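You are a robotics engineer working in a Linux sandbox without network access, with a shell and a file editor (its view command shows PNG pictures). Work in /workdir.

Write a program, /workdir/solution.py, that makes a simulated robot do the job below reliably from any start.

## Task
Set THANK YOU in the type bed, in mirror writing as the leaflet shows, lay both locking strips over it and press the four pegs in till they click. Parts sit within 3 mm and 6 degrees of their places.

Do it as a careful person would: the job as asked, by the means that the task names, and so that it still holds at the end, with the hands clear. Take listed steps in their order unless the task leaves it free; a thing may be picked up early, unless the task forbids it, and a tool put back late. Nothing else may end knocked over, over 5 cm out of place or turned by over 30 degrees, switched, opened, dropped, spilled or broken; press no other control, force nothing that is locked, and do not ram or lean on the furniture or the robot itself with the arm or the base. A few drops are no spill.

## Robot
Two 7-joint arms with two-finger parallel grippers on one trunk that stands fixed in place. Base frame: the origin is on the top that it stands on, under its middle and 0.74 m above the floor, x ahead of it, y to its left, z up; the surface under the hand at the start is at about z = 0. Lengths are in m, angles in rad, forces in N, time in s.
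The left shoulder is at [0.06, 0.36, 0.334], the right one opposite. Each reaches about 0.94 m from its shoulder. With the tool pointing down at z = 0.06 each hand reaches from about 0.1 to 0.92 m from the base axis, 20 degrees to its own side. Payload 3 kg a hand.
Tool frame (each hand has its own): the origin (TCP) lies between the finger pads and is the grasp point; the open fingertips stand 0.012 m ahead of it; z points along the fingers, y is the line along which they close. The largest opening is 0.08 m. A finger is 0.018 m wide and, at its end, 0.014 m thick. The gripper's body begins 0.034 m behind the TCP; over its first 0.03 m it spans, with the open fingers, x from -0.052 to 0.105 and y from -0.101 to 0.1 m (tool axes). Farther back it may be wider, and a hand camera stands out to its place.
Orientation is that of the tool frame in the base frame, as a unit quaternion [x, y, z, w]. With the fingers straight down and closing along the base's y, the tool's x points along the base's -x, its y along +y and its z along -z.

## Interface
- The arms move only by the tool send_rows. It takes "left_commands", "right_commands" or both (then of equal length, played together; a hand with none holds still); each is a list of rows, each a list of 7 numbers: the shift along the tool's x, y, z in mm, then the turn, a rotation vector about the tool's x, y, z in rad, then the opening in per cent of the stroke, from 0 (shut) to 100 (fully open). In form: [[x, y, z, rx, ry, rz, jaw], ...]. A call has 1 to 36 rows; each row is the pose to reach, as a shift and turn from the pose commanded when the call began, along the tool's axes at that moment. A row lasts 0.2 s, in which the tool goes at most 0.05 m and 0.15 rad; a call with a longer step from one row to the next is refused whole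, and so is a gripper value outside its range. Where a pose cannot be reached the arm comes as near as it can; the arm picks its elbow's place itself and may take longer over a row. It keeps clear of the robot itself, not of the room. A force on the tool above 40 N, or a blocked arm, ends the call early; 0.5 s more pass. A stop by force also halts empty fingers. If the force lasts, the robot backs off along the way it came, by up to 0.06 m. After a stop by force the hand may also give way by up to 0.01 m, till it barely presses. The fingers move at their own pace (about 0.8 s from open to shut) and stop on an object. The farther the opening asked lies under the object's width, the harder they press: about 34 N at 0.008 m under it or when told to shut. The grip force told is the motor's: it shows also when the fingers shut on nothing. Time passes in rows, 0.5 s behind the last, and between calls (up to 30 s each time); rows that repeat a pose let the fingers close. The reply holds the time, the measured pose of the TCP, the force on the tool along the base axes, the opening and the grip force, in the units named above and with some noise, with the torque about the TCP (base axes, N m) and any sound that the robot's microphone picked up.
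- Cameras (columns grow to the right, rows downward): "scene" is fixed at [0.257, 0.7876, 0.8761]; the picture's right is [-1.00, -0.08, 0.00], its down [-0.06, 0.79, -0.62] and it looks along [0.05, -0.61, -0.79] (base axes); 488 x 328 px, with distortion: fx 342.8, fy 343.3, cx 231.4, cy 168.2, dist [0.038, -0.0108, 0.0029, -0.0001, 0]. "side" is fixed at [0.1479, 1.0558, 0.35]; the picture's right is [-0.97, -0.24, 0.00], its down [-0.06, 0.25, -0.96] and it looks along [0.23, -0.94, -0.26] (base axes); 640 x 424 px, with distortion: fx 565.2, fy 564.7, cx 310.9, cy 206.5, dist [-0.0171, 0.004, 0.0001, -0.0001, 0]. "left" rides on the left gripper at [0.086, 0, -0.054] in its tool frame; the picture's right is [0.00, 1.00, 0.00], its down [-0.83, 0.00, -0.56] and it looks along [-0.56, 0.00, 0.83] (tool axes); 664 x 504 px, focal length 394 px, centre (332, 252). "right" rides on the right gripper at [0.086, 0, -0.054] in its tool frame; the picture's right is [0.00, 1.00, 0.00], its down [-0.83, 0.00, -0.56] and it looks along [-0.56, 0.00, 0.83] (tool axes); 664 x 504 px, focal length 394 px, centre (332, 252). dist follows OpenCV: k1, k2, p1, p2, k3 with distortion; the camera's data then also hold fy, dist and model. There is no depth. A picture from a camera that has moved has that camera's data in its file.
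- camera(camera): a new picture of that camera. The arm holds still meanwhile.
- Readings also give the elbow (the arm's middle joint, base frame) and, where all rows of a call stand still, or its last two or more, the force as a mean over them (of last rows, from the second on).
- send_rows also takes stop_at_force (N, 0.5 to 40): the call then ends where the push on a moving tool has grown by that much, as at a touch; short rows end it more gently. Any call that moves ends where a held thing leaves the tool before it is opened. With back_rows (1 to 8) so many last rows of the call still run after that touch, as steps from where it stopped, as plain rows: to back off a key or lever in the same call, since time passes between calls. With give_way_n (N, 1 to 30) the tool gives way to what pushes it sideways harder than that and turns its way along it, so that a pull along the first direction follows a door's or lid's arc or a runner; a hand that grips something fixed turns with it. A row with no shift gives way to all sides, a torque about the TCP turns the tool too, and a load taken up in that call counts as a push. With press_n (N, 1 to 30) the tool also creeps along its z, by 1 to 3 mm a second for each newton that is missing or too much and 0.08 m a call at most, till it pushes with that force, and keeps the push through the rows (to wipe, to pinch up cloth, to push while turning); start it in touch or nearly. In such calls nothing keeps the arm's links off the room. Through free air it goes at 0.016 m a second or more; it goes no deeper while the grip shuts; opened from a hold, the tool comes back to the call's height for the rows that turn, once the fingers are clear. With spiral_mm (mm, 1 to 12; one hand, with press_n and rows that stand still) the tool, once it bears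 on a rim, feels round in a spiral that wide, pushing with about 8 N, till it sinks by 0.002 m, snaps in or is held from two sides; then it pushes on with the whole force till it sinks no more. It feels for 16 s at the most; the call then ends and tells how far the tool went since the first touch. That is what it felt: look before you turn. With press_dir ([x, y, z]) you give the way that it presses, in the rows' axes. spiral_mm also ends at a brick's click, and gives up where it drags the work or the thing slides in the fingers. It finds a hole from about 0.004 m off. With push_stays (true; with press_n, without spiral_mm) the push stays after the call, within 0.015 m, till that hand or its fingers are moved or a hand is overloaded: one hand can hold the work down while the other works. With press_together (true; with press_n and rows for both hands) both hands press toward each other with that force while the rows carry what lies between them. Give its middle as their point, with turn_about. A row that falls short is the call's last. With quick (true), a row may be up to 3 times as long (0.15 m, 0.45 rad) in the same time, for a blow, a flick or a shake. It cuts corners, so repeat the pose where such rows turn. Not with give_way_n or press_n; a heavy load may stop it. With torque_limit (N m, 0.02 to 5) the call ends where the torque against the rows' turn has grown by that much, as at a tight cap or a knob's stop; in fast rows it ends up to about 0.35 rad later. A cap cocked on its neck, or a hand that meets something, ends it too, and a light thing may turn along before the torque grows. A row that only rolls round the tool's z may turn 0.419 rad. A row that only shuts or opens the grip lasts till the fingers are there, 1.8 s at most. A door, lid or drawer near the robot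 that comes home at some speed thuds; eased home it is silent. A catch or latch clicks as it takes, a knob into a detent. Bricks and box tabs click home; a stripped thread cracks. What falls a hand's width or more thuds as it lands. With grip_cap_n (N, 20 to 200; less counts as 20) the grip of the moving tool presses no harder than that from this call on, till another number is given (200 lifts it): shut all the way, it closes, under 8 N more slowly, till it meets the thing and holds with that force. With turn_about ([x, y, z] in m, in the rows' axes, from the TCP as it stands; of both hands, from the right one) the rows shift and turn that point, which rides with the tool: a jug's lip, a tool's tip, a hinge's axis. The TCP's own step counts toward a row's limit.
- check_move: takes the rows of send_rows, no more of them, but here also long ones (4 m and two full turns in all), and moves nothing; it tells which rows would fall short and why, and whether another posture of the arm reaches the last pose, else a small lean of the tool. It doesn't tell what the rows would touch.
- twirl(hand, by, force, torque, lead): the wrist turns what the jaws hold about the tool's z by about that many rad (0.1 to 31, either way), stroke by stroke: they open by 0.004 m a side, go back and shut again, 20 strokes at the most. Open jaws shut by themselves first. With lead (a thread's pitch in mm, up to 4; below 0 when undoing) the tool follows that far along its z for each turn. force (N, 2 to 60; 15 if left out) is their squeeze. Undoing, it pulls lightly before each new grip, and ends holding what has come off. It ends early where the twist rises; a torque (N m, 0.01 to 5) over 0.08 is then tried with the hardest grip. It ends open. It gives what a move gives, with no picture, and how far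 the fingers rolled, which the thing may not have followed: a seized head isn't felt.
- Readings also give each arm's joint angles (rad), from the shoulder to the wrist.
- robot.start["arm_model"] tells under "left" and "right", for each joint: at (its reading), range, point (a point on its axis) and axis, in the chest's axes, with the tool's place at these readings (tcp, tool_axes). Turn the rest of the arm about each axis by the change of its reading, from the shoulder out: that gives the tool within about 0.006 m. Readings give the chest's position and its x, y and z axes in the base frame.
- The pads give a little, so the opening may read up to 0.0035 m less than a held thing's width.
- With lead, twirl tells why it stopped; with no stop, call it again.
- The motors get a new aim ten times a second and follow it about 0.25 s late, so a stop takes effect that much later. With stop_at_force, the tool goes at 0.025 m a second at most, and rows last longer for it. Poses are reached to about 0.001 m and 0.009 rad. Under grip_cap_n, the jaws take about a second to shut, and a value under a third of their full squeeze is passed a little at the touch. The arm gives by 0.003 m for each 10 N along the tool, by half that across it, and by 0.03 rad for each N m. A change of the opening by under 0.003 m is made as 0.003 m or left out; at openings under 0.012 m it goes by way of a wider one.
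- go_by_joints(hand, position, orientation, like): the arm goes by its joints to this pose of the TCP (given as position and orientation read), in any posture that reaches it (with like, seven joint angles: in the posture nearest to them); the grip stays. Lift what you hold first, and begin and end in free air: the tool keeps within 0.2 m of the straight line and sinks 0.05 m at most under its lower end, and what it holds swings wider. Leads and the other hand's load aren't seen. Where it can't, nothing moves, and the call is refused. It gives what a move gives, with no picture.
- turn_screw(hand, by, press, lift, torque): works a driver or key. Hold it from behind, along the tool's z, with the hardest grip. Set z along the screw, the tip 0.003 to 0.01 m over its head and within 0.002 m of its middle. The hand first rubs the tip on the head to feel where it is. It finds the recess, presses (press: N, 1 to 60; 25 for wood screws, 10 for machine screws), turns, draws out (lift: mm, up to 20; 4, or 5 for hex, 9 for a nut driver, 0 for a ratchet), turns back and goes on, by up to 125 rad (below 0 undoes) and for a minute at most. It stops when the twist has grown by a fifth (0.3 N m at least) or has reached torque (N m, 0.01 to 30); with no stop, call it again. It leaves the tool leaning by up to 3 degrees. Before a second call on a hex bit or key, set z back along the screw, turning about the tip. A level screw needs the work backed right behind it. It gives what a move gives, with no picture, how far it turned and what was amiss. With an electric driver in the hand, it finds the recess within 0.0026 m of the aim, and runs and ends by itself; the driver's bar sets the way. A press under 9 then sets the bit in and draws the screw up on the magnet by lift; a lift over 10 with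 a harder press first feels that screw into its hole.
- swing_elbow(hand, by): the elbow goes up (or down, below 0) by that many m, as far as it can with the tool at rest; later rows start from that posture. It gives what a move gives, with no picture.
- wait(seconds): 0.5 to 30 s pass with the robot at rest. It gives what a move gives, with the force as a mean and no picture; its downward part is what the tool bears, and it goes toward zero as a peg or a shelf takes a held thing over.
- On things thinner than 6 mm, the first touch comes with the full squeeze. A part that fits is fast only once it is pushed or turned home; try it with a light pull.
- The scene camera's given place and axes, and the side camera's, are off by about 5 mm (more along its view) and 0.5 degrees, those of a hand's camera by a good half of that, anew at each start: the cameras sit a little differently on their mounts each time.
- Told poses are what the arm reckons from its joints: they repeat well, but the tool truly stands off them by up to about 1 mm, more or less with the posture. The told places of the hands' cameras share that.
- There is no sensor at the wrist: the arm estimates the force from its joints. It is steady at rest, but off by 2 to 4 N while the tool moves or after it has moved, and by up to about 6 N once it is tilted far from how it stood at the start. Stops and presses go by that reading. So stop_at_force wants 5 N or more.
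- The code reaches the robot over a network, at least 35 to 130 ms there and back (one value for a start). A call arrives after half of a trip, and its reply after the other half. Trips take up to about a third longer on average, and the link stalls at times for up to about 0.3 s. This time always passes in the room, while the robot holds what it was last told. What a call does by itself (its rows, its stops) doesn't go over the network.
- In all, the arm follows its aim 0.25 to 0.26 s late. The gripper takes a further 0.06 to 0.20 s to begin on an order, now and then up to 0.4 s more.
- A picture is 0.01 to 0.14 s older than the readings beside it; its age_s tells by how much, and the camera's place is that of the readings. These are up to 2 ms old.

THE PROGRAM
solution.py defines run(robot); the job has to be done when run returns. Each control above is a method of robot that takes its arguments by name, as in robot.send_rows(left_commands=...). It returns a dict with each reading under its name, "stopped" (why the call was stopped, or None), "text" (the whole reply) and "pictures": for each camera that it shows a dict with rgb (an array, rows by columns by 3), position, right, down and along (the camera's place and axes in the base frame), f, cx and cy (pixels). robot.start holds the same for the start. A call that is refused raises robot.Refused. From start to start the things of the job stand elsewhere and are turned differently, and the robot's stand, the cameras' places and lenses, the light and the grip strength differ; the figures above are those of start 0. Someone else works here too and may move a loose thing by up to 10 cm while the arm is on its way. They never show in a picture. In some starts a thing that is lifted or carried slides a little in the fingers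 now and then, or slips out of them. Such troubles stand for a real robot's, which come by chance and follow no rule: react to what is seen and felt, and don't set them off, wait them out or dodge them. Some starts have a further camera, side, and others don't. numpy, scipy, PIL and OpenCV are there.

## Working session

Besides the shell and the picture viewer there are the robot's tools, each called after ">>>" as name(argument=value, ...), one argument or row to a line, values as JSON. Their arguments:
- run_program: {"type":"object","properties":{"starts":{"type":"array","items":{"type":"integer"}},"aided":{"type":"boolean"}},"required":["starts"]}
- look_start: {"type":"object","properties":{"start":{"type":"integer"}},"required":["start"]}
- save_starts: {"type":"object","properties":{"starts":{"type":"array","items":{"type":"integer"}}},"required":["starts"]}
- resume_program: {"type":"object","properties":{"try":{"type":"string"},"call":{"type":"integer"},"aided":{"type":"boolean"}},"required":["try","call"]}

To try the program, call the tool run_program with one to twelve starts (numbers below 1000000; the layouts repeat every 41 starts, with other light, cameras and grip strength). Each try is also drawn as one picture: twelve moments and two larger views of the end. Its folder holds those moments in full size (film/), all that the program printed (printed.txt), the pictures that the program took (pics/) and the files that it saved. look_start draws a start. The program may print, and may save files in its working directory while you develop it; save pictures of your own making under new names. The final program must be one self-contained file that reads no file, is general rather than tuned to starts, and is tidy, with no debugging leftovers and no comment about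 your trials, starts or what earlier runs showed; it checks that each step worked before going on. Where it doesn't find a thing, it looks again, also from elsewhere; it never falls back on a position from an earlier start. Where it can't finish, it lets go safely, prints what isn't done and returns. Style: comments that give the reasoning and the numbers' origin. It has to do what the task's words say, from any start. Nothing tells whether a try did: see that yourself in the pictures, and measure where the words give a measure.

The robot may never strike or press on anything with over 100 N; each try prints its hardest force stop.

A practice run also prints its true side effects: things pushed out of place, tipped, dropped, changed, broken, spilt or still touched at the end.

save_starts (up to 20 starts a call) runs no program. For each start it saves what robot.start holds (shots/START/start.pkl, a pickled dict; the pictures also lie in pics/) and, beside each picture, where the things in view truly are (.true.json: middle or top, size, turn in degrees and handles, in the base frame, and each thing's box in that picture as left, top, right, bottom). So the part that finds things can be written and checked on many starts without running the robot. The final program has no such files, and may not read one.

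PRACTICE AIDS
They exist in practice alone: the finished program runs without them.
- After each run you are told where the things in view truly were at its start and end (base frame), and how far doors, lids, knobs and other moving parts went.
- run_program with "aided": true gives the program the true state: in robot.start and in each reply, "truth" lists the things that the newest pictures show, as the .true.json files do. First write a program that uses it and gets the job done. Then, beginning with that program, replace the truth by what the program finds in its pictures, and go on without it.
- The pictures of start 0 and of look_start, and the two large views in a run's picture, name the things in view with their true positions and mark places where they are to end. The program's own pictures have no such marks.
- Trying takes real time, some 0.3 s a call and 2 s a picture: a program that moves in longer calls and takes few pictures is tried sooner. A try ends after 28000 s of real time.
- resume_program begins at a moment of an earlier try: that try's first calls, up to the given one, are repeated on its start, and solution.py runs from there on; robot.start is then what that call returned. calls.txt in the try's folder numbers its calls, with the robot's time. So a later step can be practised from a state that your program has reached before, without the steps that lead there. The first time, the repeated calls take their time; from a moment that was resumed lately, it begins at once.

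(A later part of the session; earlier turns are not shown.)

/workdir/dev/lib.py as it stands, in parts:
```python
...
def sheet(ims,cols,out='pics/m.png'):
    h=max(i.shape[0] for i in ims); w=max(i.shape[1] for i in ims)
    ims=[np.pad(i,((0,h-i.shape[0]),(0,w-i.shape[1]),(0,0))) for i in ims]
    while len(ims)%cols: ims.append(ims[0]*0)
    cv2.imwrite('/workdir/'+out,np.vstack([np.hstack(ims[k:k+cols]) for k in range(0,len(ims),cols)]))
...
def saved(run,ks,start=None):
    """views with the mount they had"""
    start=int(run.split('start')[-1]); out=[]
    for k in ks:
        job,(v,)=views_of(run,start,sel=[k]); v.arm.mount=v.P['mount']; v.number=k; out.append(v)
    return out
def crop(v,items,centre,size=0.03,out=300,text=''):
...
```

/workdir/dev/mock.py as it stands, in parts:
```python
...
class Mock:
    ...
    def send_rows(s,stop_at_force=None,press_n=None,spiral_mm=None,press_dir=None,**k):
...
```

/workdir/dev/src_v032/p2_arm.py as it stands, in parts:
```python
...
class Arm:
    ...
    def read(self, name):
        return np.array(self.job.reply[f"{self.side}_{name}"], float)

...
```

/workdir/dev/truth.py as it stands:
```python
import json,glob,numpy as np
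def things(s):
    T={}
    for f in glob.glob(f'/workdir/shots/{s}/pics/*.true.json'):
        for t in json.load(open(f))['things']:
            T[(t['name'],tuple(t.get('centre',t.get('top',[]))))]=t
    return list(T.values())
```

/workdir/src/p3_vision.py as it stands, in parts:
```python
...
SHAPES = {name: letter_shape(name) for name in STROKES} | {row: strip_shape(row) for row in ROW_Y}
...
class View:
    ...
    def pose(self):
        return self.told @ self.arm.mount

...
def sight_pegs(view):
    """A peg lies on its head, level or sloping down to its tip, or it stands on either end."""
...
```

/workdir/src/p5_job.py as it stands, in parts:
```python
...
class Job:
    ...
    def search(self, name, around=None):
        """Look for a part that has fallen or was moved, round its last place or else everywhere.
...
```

```bash
cd /workdir && grep -E "search_pose|examine|picking|Unreach|-> peg" runs/034_start30/log.txt | tail -24 | cut -c1-200; cat > /tmp/a.py <<'E'
exec(open('/workdir/dev/lib.py').read())
run='/workdir/runs/034_start30'
ims=[]
c=np.array([0.024,-0.048,0.009])
for v in saved(run,[122,123,124,125,126,127]):
    S=[(n,f) for n,f in sight_pegs(v) if np.linalg.norm(f.pose[:2,3]-c[:2])<0.03]
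    print(v.number,v.arm.side,v.pose[:3,3],[(n,f.agreement,f.pose[:3,3],f.pose[:3,2]) for n,f in S])
    ims.append(crop(v,[([SHAPES[n]],f.pose) for n,f in S],c,0.08,380,f'{v.number}'))
sheet(ims,3)
E
python /tmp/a.py
```

```text
    #1113 examine  peg view256 [250.  66.]
      search_pose (256, 257, 258, 259) peg [250.  66.] Fit(<[ 682.8 -457.6   64.4] [-93.6 -57.1  95.5]> 0.02 237) 2.4s
    #1124 examine  peg view260 [278.5 351.3]
      search_pose (260, 261, 262, 263, 264) peg [278.5 351.3] Fit(<[603.6 717.9  13.1] [ 84.2 -37.3 -68.6]> 0.16 305) 2.9s
    #1138 examine  peg view266 [379.5 336. ]
      search_pose (266, 267, 268, 269, 270) peg [379.5 336. ] Fit(<[ 24.6 -48.6   8.9] [ 52.5 -10.7 -92. ]> 0.56 261) 2.8s
    -> peg<[ 24.6 -48.6   8.9] [ 52.5 -10.7 -92. ]> 
    #1167 picking 
      !! Unreachable no hand can get at a peg
    !! Unreachable no hand can get at a peg
    #1167 picking 
      !! Unreachable no hand can get at a peg
    !! Unreachable no hand can get at a peg
    #1240 examine  peg view293 [252.2  66.5]
      search_pose (293, 294, 295, 296) peg [252.2  66.5] Fit(<[ 683.  -450.4   65.6] [-96.4 -32.7 105.8]> 0.05 238) 2.4s
    #1251 examine  peg view297 [379.8 336.7]
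      search_pose (297, 298, 299, 300, 301) peg [379.8 336.7] Fit(<[ 24.5 -48.6   8.8] [ 52.3  23.  -90.2]> 0.56 258) 3.0s
    -> peg<[ 24.5 -48.6   8.8] [ 52.3  23.  -90.2]> 
    #1281 picking 
      !! Unreachable no hand can get at a peg
    !! Unreachable no hand can get at a peg
    #1281 picking 
      !! Unreachable no hand can get at a peg
    !! Unreachable no hand can get at a peg
122 right [ 0.068 -0.179  0.366] [('peg', np.float64(0.28125), array([ 0.023, -0.057,  0.008]), array([0.069, 0.904, 0.423]))]
123 left [ 0.025 -0.058  0.215] [('peg', np.float64(0.5238095238095238), array([ 0.024, -0.049,  0.009]), array([-0.619, -0.785,  0.   ]))]
124 right [ 0.156 -0.013  0.172] [('peg', np.float64(0.5818181818181818), array([ 0.025, -0.048,  0.009]), array([-0.605, -0.796,  0.   ]))]
125 left [-0.061 -0.087  0.194] [('peg', np.float64(0.38), array([ 0.022, -0.054,  0.012]), array([ 0., -0., -1.]))]
126 left [ 0.146 -0.104  0.165] [('peg', np.float64(0.53125), array([ 0.025, -0.05 ,  0.009]), array([-0.468, -0.884,  0.   ]))]
127 right [ 0.629 -0.31   0.299] []
```

View /workdir/pics/m.png

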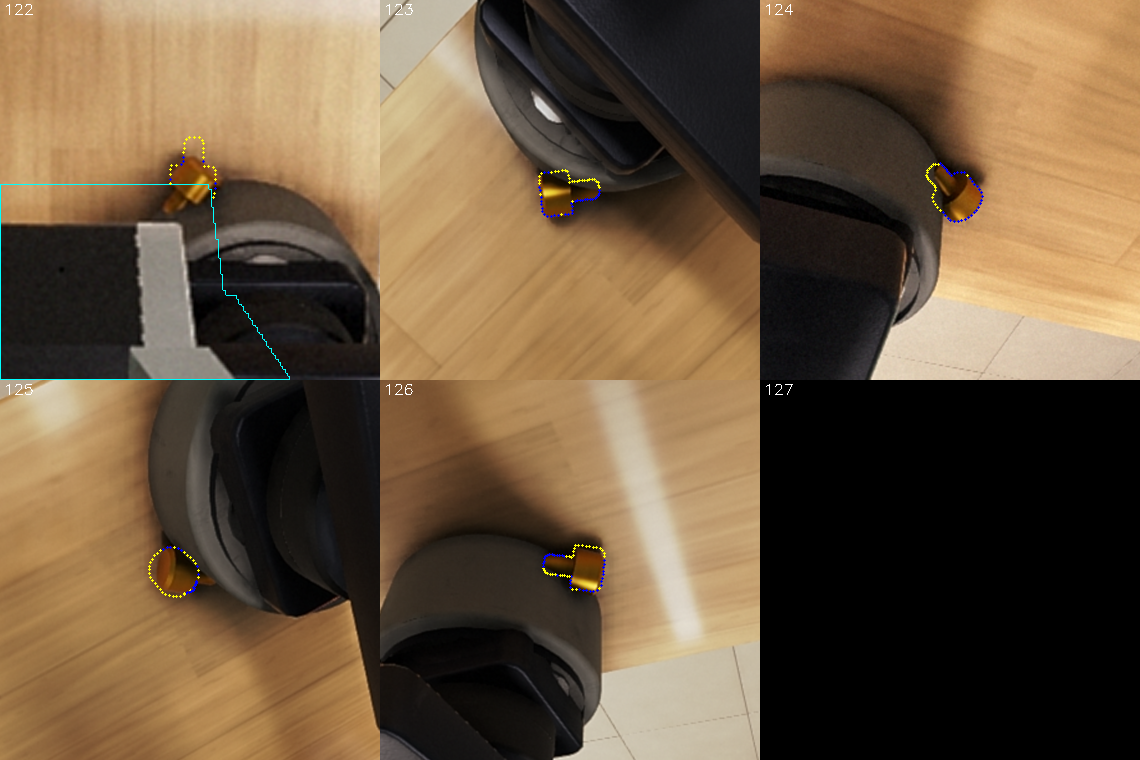

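```bash
cd /workdir && cat > dev/drops.py <<'E'
import re,glob,sys,numpy as np
np.set_printoptions(precision=0,suppress=True)
for f in sorted(glob.glob('/workdir/runs/*/log.txt')):
    if int(f.split('/')[-2][:3])<int(sys.argv[1]): continue
    L=open(f).read().split('\n')
    for i,l in enumerate(L):
        m=re.search(r'#(\d+) t([\d.]+) (\w+) (\w+) (\{.*?\}) \[(.*?)\].*held thing left',l)
        if not m: continue
        what=re.search(r'Lost (.*) slipped',' '.join(L[i:i+3]))
        if not what or ('peg' in what[1])!=(len(sys.argv)<3): continue
        p=np.array(m[6].split(),float)
        ctx=[re.search(r'#\d+ (\w+)',x)[1] for x in L[:i] if re.search(r'#\d+ (pick|hand_over|set_part|put_down) ',x)][-1]
        g=[x for x in L[:i] if ' grip ' in x][-1]; hold=re.search(r'Grasp\((\w+)',g)[1]
        found=None
        for x in L[i:]:
            if re.search(r'#\d+ pick ',x): break
            k=re.search(r'^  ? ? ?-> \w+<\[(.*?)\] \[(.*?)\]',x)
            if k: found=np.array(k[1].split(),float); break
        print(f.split('/')[-2],what[1],m[3][:4],ctx,hold,p,'thud' if 'thud' in l else '','->',found,None if found is None else round(np.linalg.norm((found-p)[:2])))
E
python dev/drops.py 10
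```

```text
020_start0 a peg send pick skew [343. 222.  65.]  -> [368. 229.   9.] 26
024_start7 a peg send pick lower [152.   1.  66.]  -> [140.  16.   9.] 19
024_start7 a peg go_b hand_over lower [296.  48.  88.]  -> [310.  48.  31.] 14
026_start39 a peg send pick upper [422. 172.  54.]  -> [430. 173.   9.] 8
028_start10 a peg go_b put_down upper [438.  89.  65.]  -> [419. 116.   9.] 33
028_start10 a peg send pick lower [412. 126.  67.]  -> [413. 138.   9.] 13
028_start10 a peg send pick lower [410. 148.  67.]  -> [398. 169.   9.] 24
028_start5 a peg go_b set_part top [429.  12. 171.] thud -> [492. 151.  12.] 153
028_start5 a peg go_b set_part top [421.  20. 315.] thud -> [433. 292.   9.] 272
030_start10 a peg send pick lower [327. -88.  66.]  -> [304. -92.   8.] 24
031_start2 a peg go_b hand_over lower [444. 138. 207.] thud -> [399. 184.   9.] 64
031_start2 a peg go_b hand_over lower [401. 183.  68.]  -> [394. 189.   8.] 9
031_start2 a peg go_b hand_over lower [350. -20. 120.] thud -> [366. -93.   9.] 76
031_start2 a peg send pick lower [384. -54.  66.]  -> [390. -69.   9.] 16
033_start20 a peg go_b put_down upper [444.  41.  66.]  -> [431.  77.   9.] 38
034_start27 a peg go_b set_part top [388. -37. 107.] thud -> [ 407. -159.   12.] 123
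034_start27 a peg go_b hand_over bottom [ 429. -109.  179.] thud -> [ 396. -146.    9.] 50
034_start30 a peg go_b hand_over lower [420.  -0. 110.]  -> None None
034_start32 a peg send pick lower [ 383. -510.   66.]  -> [ 379. -520.   12.] 11
034_start36 a peg send pick lower [227. -78.  67.]  -> [197. -67.   9.] 32
034_start37 a peg send pick lower [186. -74.  66.]  -> [177. -62.   8.] 14
```

```bash
cd /workdir && cp solution.py /tmp/sol_keep.py && cat > solution.py <<'E'
def run(robot):
    print(robot.start['text'])
    r=robot.send_rows(right_commands=[[0,0,-25,0,0,0,0],[0,0,-50,0,0,0,0],[0,0,-50,0,0,0,0]])
    print(r['text'])
E
```

```text
(no output)
```

>>> resume_program(
  try="034_start35",
  call=531,
)

```text
start 35: the program ran to its end; ended at 739 s after 1 calls; force stops 0; side effects: none; picture: runs/035_start35/film.png
truly, at the start (base frame, m): letter t block middle [0.415, 0.234, 0.019], turned 85.0 degrees; letter h block middle [0.195, -0.325, 0.019], turned 121.0 degrees; letter a block middle [0.254, -0.108, 0.019], turned -67.0 degrees; letter n block middle [0.479, -0.246, 0.019], turned -107.0 degrees; letter k block middle [0.493, 0.298, 0.019], turned -170.0 degrees; long locking strip middle [0.319, 0.331, 0.004], turned 79.0 degrees; letter y block middle [0.543, -0.218, 0.019], turned -179.0 degrees; letter o block middle [0.06, 0.074, 0.019], turned -141.0 degrees; letter u block middle [0.311, -0.131, 0.019], turned -79.0 degrees; short locking strip middle [0.431, 0.033, 0.004], turned -74.0 degrees; locking peg middle [0.182, -0.193, 0.009], turned -128.0 degrees; locking peg middle [0.435, -0.081, 0.009], turned 25.0 degrees; locking peg middle [0.361, -0.043, 0.009], turned -130.0 degrees; locking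 peg middle [0.441, 0.017, 0.017], turned 92.0 degrees; leaflet middle [0.613, 0.028, 0.133], turned -91.0 degrees; letter l block middle [0.23, -0.195, 0.019], turned -110.0 degrees
truly, at the end (base frame, m): letter t block middle [0.289, -0.01, 0.031], turned -90.0 degrees; letter a block middle [0.289, 0.05, 0.031], turned -90.0 degrees; letter n block middle [0.289, 0.08, 0.031], turned -90.0 degrees; letter k block middle [0.289, 0.11, 0.031], turned -90.0 degrees; long locking strip middle [0.289, 0.05, 0.03], turned 90.0 degrees; letter y block middle [0.231, 0.02, 0.031], turned -90.0 degrees; letter o block middle [0.231, 0.051, 0.031], turned 90.0 degrees; letter u block middle [0.231, 0.08, 0.031], turned -90.0 degrees; short locking strip middle [0.232, 0.05, 0.03], turned -90.0 degrees; locking peg middle [0.289, 0.14, 0.034], turned 75.0 degrees; locking peg middle [0.435, -0.081, 0.009], turned 25.0 degrees; locking peg middle [0.361, -0.043, 0.009], turned -130.0 degrees; locking peg middle [0.238, 0.036, 0.053], turned 73.0 degrees; letter e block middle [0.235, 0.36, 0.019], turned -75.0 degrees; leaflet middle [0.613, 0.028, 0.133], turned -91.0 degrees; letter l block middle [0.23, -0.195, 0.019], turned -110.0 degrees
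time_s: 737.5
left_position: [0.3304, 0.5493, 0.4197]
left_orientation: [-0.3, 0.954, 0.002, 0.0]
left_contact_force: [-2.2, 0.2, -0.2]
left_ft_torque: [0.07, -0.2, 0.03]
left_grip_width: 0.0187
left_grasp_force: 0.0
left_joint angles: [-0.595, -0.737, -0.01, 2.512, -0.01, 1.365, 0.009]
left_elbow: [-0.0659, 0.276, 0.624]
right_position: [0.2876, 0.1396, 0.0579]
right_orientation: [0.708, -0.707, -0.001, -0.002]
right_contact_force: [-0.7, 0.5, 0.5]
right_ft_torque: [-0.22, 0.05, 0.17]
right_grip_width: 0.0
right_grasp_force: 25.7
right_joint angles: [1.096, 0.483, 0.044, 2.211, -0.045, 0.442, -0.396]
right_elbow: [0.158, -0.163, 0.575]
right joints allow a turn about the tool's z of: [3.142, -3.84]
chest position: [0.0002, -0.0001, 0.3341]
chest axes: [[1.0, 0.0, 0.0], [0.0, 1.0, 0.0], [0.0, 0.0, 1.0]]
stopped in row 15 (right hand): the force on the tool changed by as much as was asked; the commanded pose now lies on the row's line, as far along as the tool got
time_s: 738.7
left_position: [0.3304, 0.5493, 0.4197]
left_orientation: [-0.3, 0.954, 0.002, 0.0]
left_contact_force: [-2.4, 0.6, -0.5]
left_ft_torque: [0.03, -0.21, 0.05]
left_grip_width: 0.0187
left_grasp_force: 0.1
left_joint angles: [-0.595, -0.737, -0.01, 2.512, -0.01, 1.365, 0.009]
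left_elbow: [-0.0659, 0.276, 0.624]
right_position: [0.2873, 0.1398, 0.108]
right_orientation: [0.708, -0.707, -0.001, -0.002]
right_contact_force: [-1.3, 0.7, -1.0]
right_ft_torque: [-0.13, -0.09, -0.03]
right_grip_width: 0.0
right_grasp_force: 25.4
right_joint angles: [1.082, 0.365, 0.059, 2.231, -0.04, 0.541, -0.401]
right_elbow: [0.1449, -0.1899, 0.6]
right joints allow a turn about the tool's z of: [3.142, -3.84]
chest position: [0.0002, -0.0001, 0.3341]
chest axes: [[1.0, 0.0, 0.0], [0.0, 1.0, 0.0], [0.0, 0.0, 1.0]]
```

```bash
cd /workdir && cp /tmp/sol_keep.py solution.py && cat dev/mock.py; cat dev/tail_drop.py
```

```text
# mock.py <flip> <trouble rate> [layouts] : kinematic robot with fake vision
exec(open('dev/lib.py').read()); exec(open('dev/truth.py').read())
import os, traceback
B=load('dev/beds.pkl'); B[0]=(flat(0.26,0.15,-np.pi/2),B[0][1])
W=None; VERB=int(os.environ.get('V',0))
class Thing(Part):
    holder=None; rel=None
class Mock:
    class Refused(Exception): pass
    def __init__(s,k,flip,rate):
        s.start=dict(R0(k).start); s.rate=rate; s.rnd=np.random.default_rng(k*7+flip)
        chest=shift(*s.start['chest position']); chest[:3,:3]=np.array(s.start['chest axes']).T
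        s.K={a:Kinematics(s.start['arm_model'][a],chest) for a in SIDES}
        s.F={a:Kinematics(s.start['arm_model'][a],chest) for a in SIDES}
        for a in SIDES: s.F[a].low,s.F[a].high=np.array(s.start['arm_model'][a]['range']).T
        s.q={a:np.array(s.start[a+'_joint angles']) for a in SIDES}; s.w={a:0.08 for a in SIDES}; s.ask={a:0.08 for a in SIDES}
        s.T=Table(stand_solids([s.K[a].shoulder for a in SIDES])); s.T.bed,s.T.leaflet=B[k]; s.t=0; s.n={}; s.notes=[]; s.worst={}; s.rack=None
        for t in things(k):
            n=short(t['name']); x,y,_=t.get('centre',t.get('top')); yaw=t['yaw']*DEG
            if 'rack' in t['name']: s.T.rack=flat(x,y,yaw); continue
            if n in SHAPES: s.T.parts.append(Thing(n,flat(x,y,yaw+flip*np.pi,0.009)@turn('y',np.pi/2) if n=='peg' else flat(x,y,yaw)))
        s.missing=[n for n,c in [(n,1) for n in list('THANKYOU')+['long','short']]+[('peg',4)] for _ in range(c-sum(p.name==n for p in s.T.parts))]
        for n in s.missing:
            p=Thing(n,None); s.drop(p,apply(s.T.bed,(0.2,0,0)),0.3); s.T.parts.append(p)
    def drop(s,p,at,r):
        for _ in range(500):
            xy=at[:2]+s.rnd.uniform(-r,r,2); yaw=s.rnd.uniform(0,6.3); r*=1.005
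            pose=flat(*xy,yaw,0.009)@turn('y',np.pi/2) if p.name=='peg' else flat(*xy,yaw)
            if Obstacles(s.T.solids(without=[p])).distances(apply(pose,p.points())).min()>0.008: p.pose=pose; return
    def pose(s,a): return s.K[a].forward(s.q[a])[0]
    def reply(s,stopped=None,**more):
        r=dict(stopped=stopped,time_s=s.t,**more)
        for a in SIDES:
            P=s.pose(a); r[a+'_position']=P[:3,3]; r[a+'_orientation']=Rotation.from_matrix(P[:3,:3]).as_quat(); r[a+'_joint angles']=s.q[a].copy(); r[a+'_grip_width']=s.w[a]
        return r
    def sph(s,a): return s.K[a].spheres(s.q[a],hand_spheres(s.w[a]))
    def watch(s,a,how):
        P=s.pose(a); held=[p for p in s.T.parts if p.holder and a in p.holder]
        for p in held: p.pose=P@p.holder[a]
        S=s.sph(a); o=SIDES[a=='left']
        def rec(k,g):
            if g<s.worst.get(k,(9,))[0]: s.worst[k]=(g,s.t,a)
        ob=Obstacles(s.T.solids(without=[p for p in s.T.parts if p.holder])+[solid(np.eye(4),(4,4,0),-1.)])
        rec(how+' arm',ob.gap(S[4:13])); 
        if how=='J':
            rec('J hand',ob.gap(S[13:])); rec('J other',sphere_gap(S,s.sph(o)))
            for p in held: rec('J load',ob.distances(apply(p.pose,p.points())).min())
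    def count(s,n): s.n[n]=s.n.get(n,0)+1
    def go_by_joints(s,hand,position,orientation,like):
        s.count('J'); q=np.array(like); dq=abs(q-s.q[hand]).max(); a,b=s.pose(hand)[:3,3],np.array(position)
        dev=low=0
        for s.q[hand] in s.K[hand].line(s.q[hand],q,0.04)[1:]:
            s.watch(hand,'J'); p=s.pose(hand)[:3,3]; u=np.clip((p-a)@(b-a)/max((b-a)@(b-a),1e-9),0,1)
            dev=max(dev,np.linalg.norm(p-a-u*(b-a))); low=max(low,min(a[2],b[2])-p[2])
        if dev>0.2 or low>0.05: s.notes.append(f'dev{dev:.2f}/low{low:.2f}')
        s.t+=0.7+max(dq/0.75,np.linalg.norm(b-a)/0.3); s.trouble(hand)
        return s.reply()
    def trouble(s,hand):
        if s.rnd.random()<s.rate:
            held=[p for p in s.T.parts if p.holder and hand in p.holder]
            if held and len(held[0].holder)==1:
                p=held[0]; p.holder=None; s.w[hand]=0.0; s.drop(p,p.pose[:3,3],0.05); s.notes.append('SLIP '+p.name)
            elif not held and s.rnd.random()<0.5:
                loose=[p for p in s.T.parts if not p.placed and not p.holder and p.name not in 'EL']
                tgt=getattr(s,'target',None); loose=[p for p in loose if tgt is not None and np.linalg.norm(p.pose[:3,3]-tgt.pose[:3,3])<0.01] or loose
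                if loose: p=loose[s.rnd.integers(len(loose))]; s.drop(p,p.pose[:3,3],0.07); s.notes.append('MOVE '+p.name)
    def rowposes(s,k):
        a='left' if 'left_commands' in k else 'right'; R=np.array(k[a+'_commands']); P=s.pose(a)
        return a,[P@from_twist(np.r_[r[:3]*MM,r[3:6]]) for r in R],R[:,6]*0.0008
    def check_move(s,**k):
        s.count('C'); a,poses,_=s.rowposes(k); q=s.q[a]
        for P in poses:
            q=s.F[a].trace(q,P)
            if q is None: return {a+' hand would fall short':1}
        return {}
    def send_rows(s,stop_at_force=None,press_n=None,spiral_mm=None,press_dir=None,**k):
        s.count('R'); a,poses,jaws=s.rowposes(k); last=s.pose(a); more={}
        assert 1<=len(poses)<=36
        for P in poses:
            d,an=apart(last,P)
            if d>0.0501 or an>0.1501: raise s.Refused(f'step {d} {an}')
            s.t+=max(0.2,d/0.025 if stop_at_force else 0); last=P
            q=s.F[a].solve(s.q[a],P)
            if q is None: s.notes.append('SHORT'); break
            s.q[a]=q; s.watch(a,'R')
        s.t+=0.7; P=s.pose(a)
        if (stop_at_force or 0)>20:
            p=min(s.T.parts,key=lambda p:p.off(P)); p.pose[2,3]=PEG_PLACES[0][2,3]; more['heard']='snap'
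        if abs(jaws[-1]-s.ask[a])>1e-6:
            s.ask[a]=jaws[-1]; s.t+=0.5
            for p in s.T.parts:
                if p.holder and a in p.holder and jaws[-1]>s.w[a]:
                    del p.holder[a]; p.placed=not p.holder and (abs(apply(inverse(s.T.bed),p.pose[:3,3])[:2])<np.array(BED_SIZE)/2).all() and p.pose[2,3]<0.04
                    if not p.holder and not p.placed and apply(p.pose,p.points())[:,2].min()>0.004: s.notes.append('DROPPED '+p.name)
            s.w[a]=jaws[-1]
            if jaws[-1]==0:
                for p in s.T.parts:
                    if not p.placed and Obstacles(p.solids()).distances(apply(P,[(0,0,0.008)])).min()<0.001:
                        p.holder=(p.holder or {})|{a:inverse(P)@p.pose}; s.w[a]=s.grasp.width-0.001
        return s.reply(**more)
    def camera(s,camera):
        s.count('P'); s.count('P'+s.tag); C=s.pose(camera)@CAMERA_IN_TOOL
        return dict(pictures={camera:dict(rgb=np.zeros((504,664,3),np.uint8),position=C[:3,3],right=C[:3,0],down=C[:3,1],along=C[:3,2],f=394,cx=332,cy=252)})
    tag=''
def visible(view,p):
    place=p.pose[:3,3]+[0,0,BLOCK_TOP*(p.name in STROKES)]
    sol=W.T.tall_solids()+[b._replace(pad=7*MM) for o in W.T.parts if o is not p and o.kind=='block' for b in o.solids()]
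    return (not p.holder and not p.placed and view.distance(place)<0.52 and Obstacles(sol,view.links).let_see(view.pose[:3,3],place+[0,0,0.005])[0] and in_plain_view(view,p.name,p.pose))
def find_bed(view):
    return Fit(W.T.bed,0.9,400) if view.clear(view.project(apply(W.T.bed,slab(BED_SIZE,[BED_TOP])))).all() else Fit(None,0,0)
def find_leaflet(views,bed): return Fit(W.T.leaflet,0.9,100)
def fit_mount(arm,views,bed):
    if len(views)<4: W.notes.append(f'cal{arm.side[0]}{len(views)}')
    return Fit(bed,0.9,100)
def find_rack(views): return W.T.rack
def sight_parts(view,table): return [Sighting(p.name,p.pose.copy(),0.9,view.distance(p.pose[:3,3])) for p in W.T.parts if visible(view,p)]
def fit(views,shapes,pose,*a,**k):
    n=next((n for n in SHAPES if SHAPES[n] is shapes[0]),None)
    ok=n is None or any(p.name==n and np.linalg.norm(p.pose[:3,3]-pose[:3,3])<0.004 for p in W.T.parts)
    return Fit(pose.copy(),0.9 if ok else 0.2,100)
def stray_spots(view,name,table):
    known=[p for p in table.parts if p.name==name]
    return [view.project(p.pose[:3,3]+[0,0,.02*(name in STROKES)]) for p in W.T.parts if p.name==name and visible(view,p) and not any(np.linalg.norm(k.pose[:3,3]-p.pose[:3,3])<0.01 for k in known)]
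def search_pose(*a): return Fit(None,0,0)
Job.shows_set=lambda self,view,name,place:any(p.name==name and np.linalg.norm(p.pose[:3,3]-(W.T.bed@place)[:3,3])<0.003 for p in W.T.parts) and bool(view.clear(view.project((W.T.bed@place)[:3,3]+[0,0,.01])))
_grip=Arm.grip
def grip(self,part,grasp,in_hand): W.grasp=grasp; return _grip(self,part,grasp,in_hand)
Arm.grip=grip
def wrapm(cls,n,sym=None):
    f=getattr(cls,n)
    def g(self,*a,**k):
        old=W.tag
        if cls is Job: W.tag=n[:4] if n in('survey','search','inspect','calibrate') else old
        if n=='pick': W.target=a[0]
        if sym: W.notes.append(sym(self,*a))
        if VERB: print(f'{W.t:.0f}',n,getattr(self,'side',''),[str(x) if isinstance(x,(Part,str)) else x[:3,3] if isinstance(x,np.ndarray) and x.shape==(4,4) else '' for x in a],flush=True)
        try: return f(self,*a,**k)
        except Setback as e:
            if not getattr(e,'told',0): e.told=1; W.notes.append(f'[{e}]')
            if VERB: print('   !!',e)
            raise
        finally: W.tag=old
    setattr(cls,n,g)
for n in('survey','inspect','calibrate','pick','set_part','hand_over','bring'): wrapm(Job,n)
wrapm(Job,'search',lambda s,n,*a:'SEARCH'+n+'G'*(not a)); wrapm(Job,'put_down',lambda s,a,p:'~'+a.held.name); wrapm(Arm,'travel'); wrapm(Arm,'park')
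def play(k,flip,rate):
    global W
    W=Mock(k,flip,rate); t=time.process_time()
    import io,contextlib
    out=io.StringIO()
    try:
        with contextlib.redirect_stdout(sys.stdout if VERB else out): run(W)
    except Exception: traceback.print_exc()
    ok=sum(p.placed for p in W.T.parts)
    print(k,'OK' if ok==14 and out.getvalue().startswith('Done') else 'FAIL '+out.getvalue(),f't{W.t:.0f} cpu{time.process_time()-t:.0f}',' '.join(f'{a}{b}' for a,b in W.n.items() if a not in 'C'),'|',' '.join(f'{a}:{b[0]*1000:.0f}'+f'@{b[1]:.0f}'*int(b[0]<0.008) for a,b in W.worst.items()),'|',' '.join(W.notes),('missing',W.missing) if W.missing else '',flush=True)
if __name__=='__main__':
    for k in map(int,sys.argv[3:]) if len(sys.argv)>3 else range(41): play(k,int(sys.argv[1]),float(sys.argv[2]))
_set_part = Job.set_part
_dropped = []
_P = {"block": 0.3, "strip": 0.5, "peg": 0.8}
def set_part(self, arm, place):
    if not hasattr(self, 'rnd'): self.rnd = np.random.default_rng(int(self.robot.start['left_position'][0] * 1e5) + 1)
    part = arm.held; key = tuple(place[:2, 3].round(3)) + (part.kind,)
    if key not in _dropped:
        _dropped.append(key)
        if self.rnd.random() < _P[part.kind]:
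            high = LETTER_TOP + 0.018 - apply(place, part.points())[:, 2].min()
            xy = self.rnd.uniform(-1, 1, 2) * ([0.09, 0.05] if part.kind != 'peg' else [0.08, 0.025]) * (0.4 if part.kind == 'strip' else 1)
            pose = flat(*xy, self.rnd.uniform(-0.7, 0.7), high) @ shift(*-place[:2, 3]) @ place
            tool = arm.bed @ pose @ inverse(arm.in_hand) @ turn('y', self.rnd.uniform(-0.4, 0.4) * (part.kind != 'strip'))
            arm.travel(tool)
            L('INJECT', part.name, xy * 1000)
            arm.held = None; arm.set_jaw(arm.width + 0.012); arm.move(shift(z=0.04) @ arm.pose); arm.set_jaw(0.0)
            raise Lost(part, arm.pose[:3, 3] + [*self.rnd.uniform(-0.04, 0.04, 2), 0], 'DROPPED')
    return _set_part(self, arm, place)
Job.set_part = set_part
```

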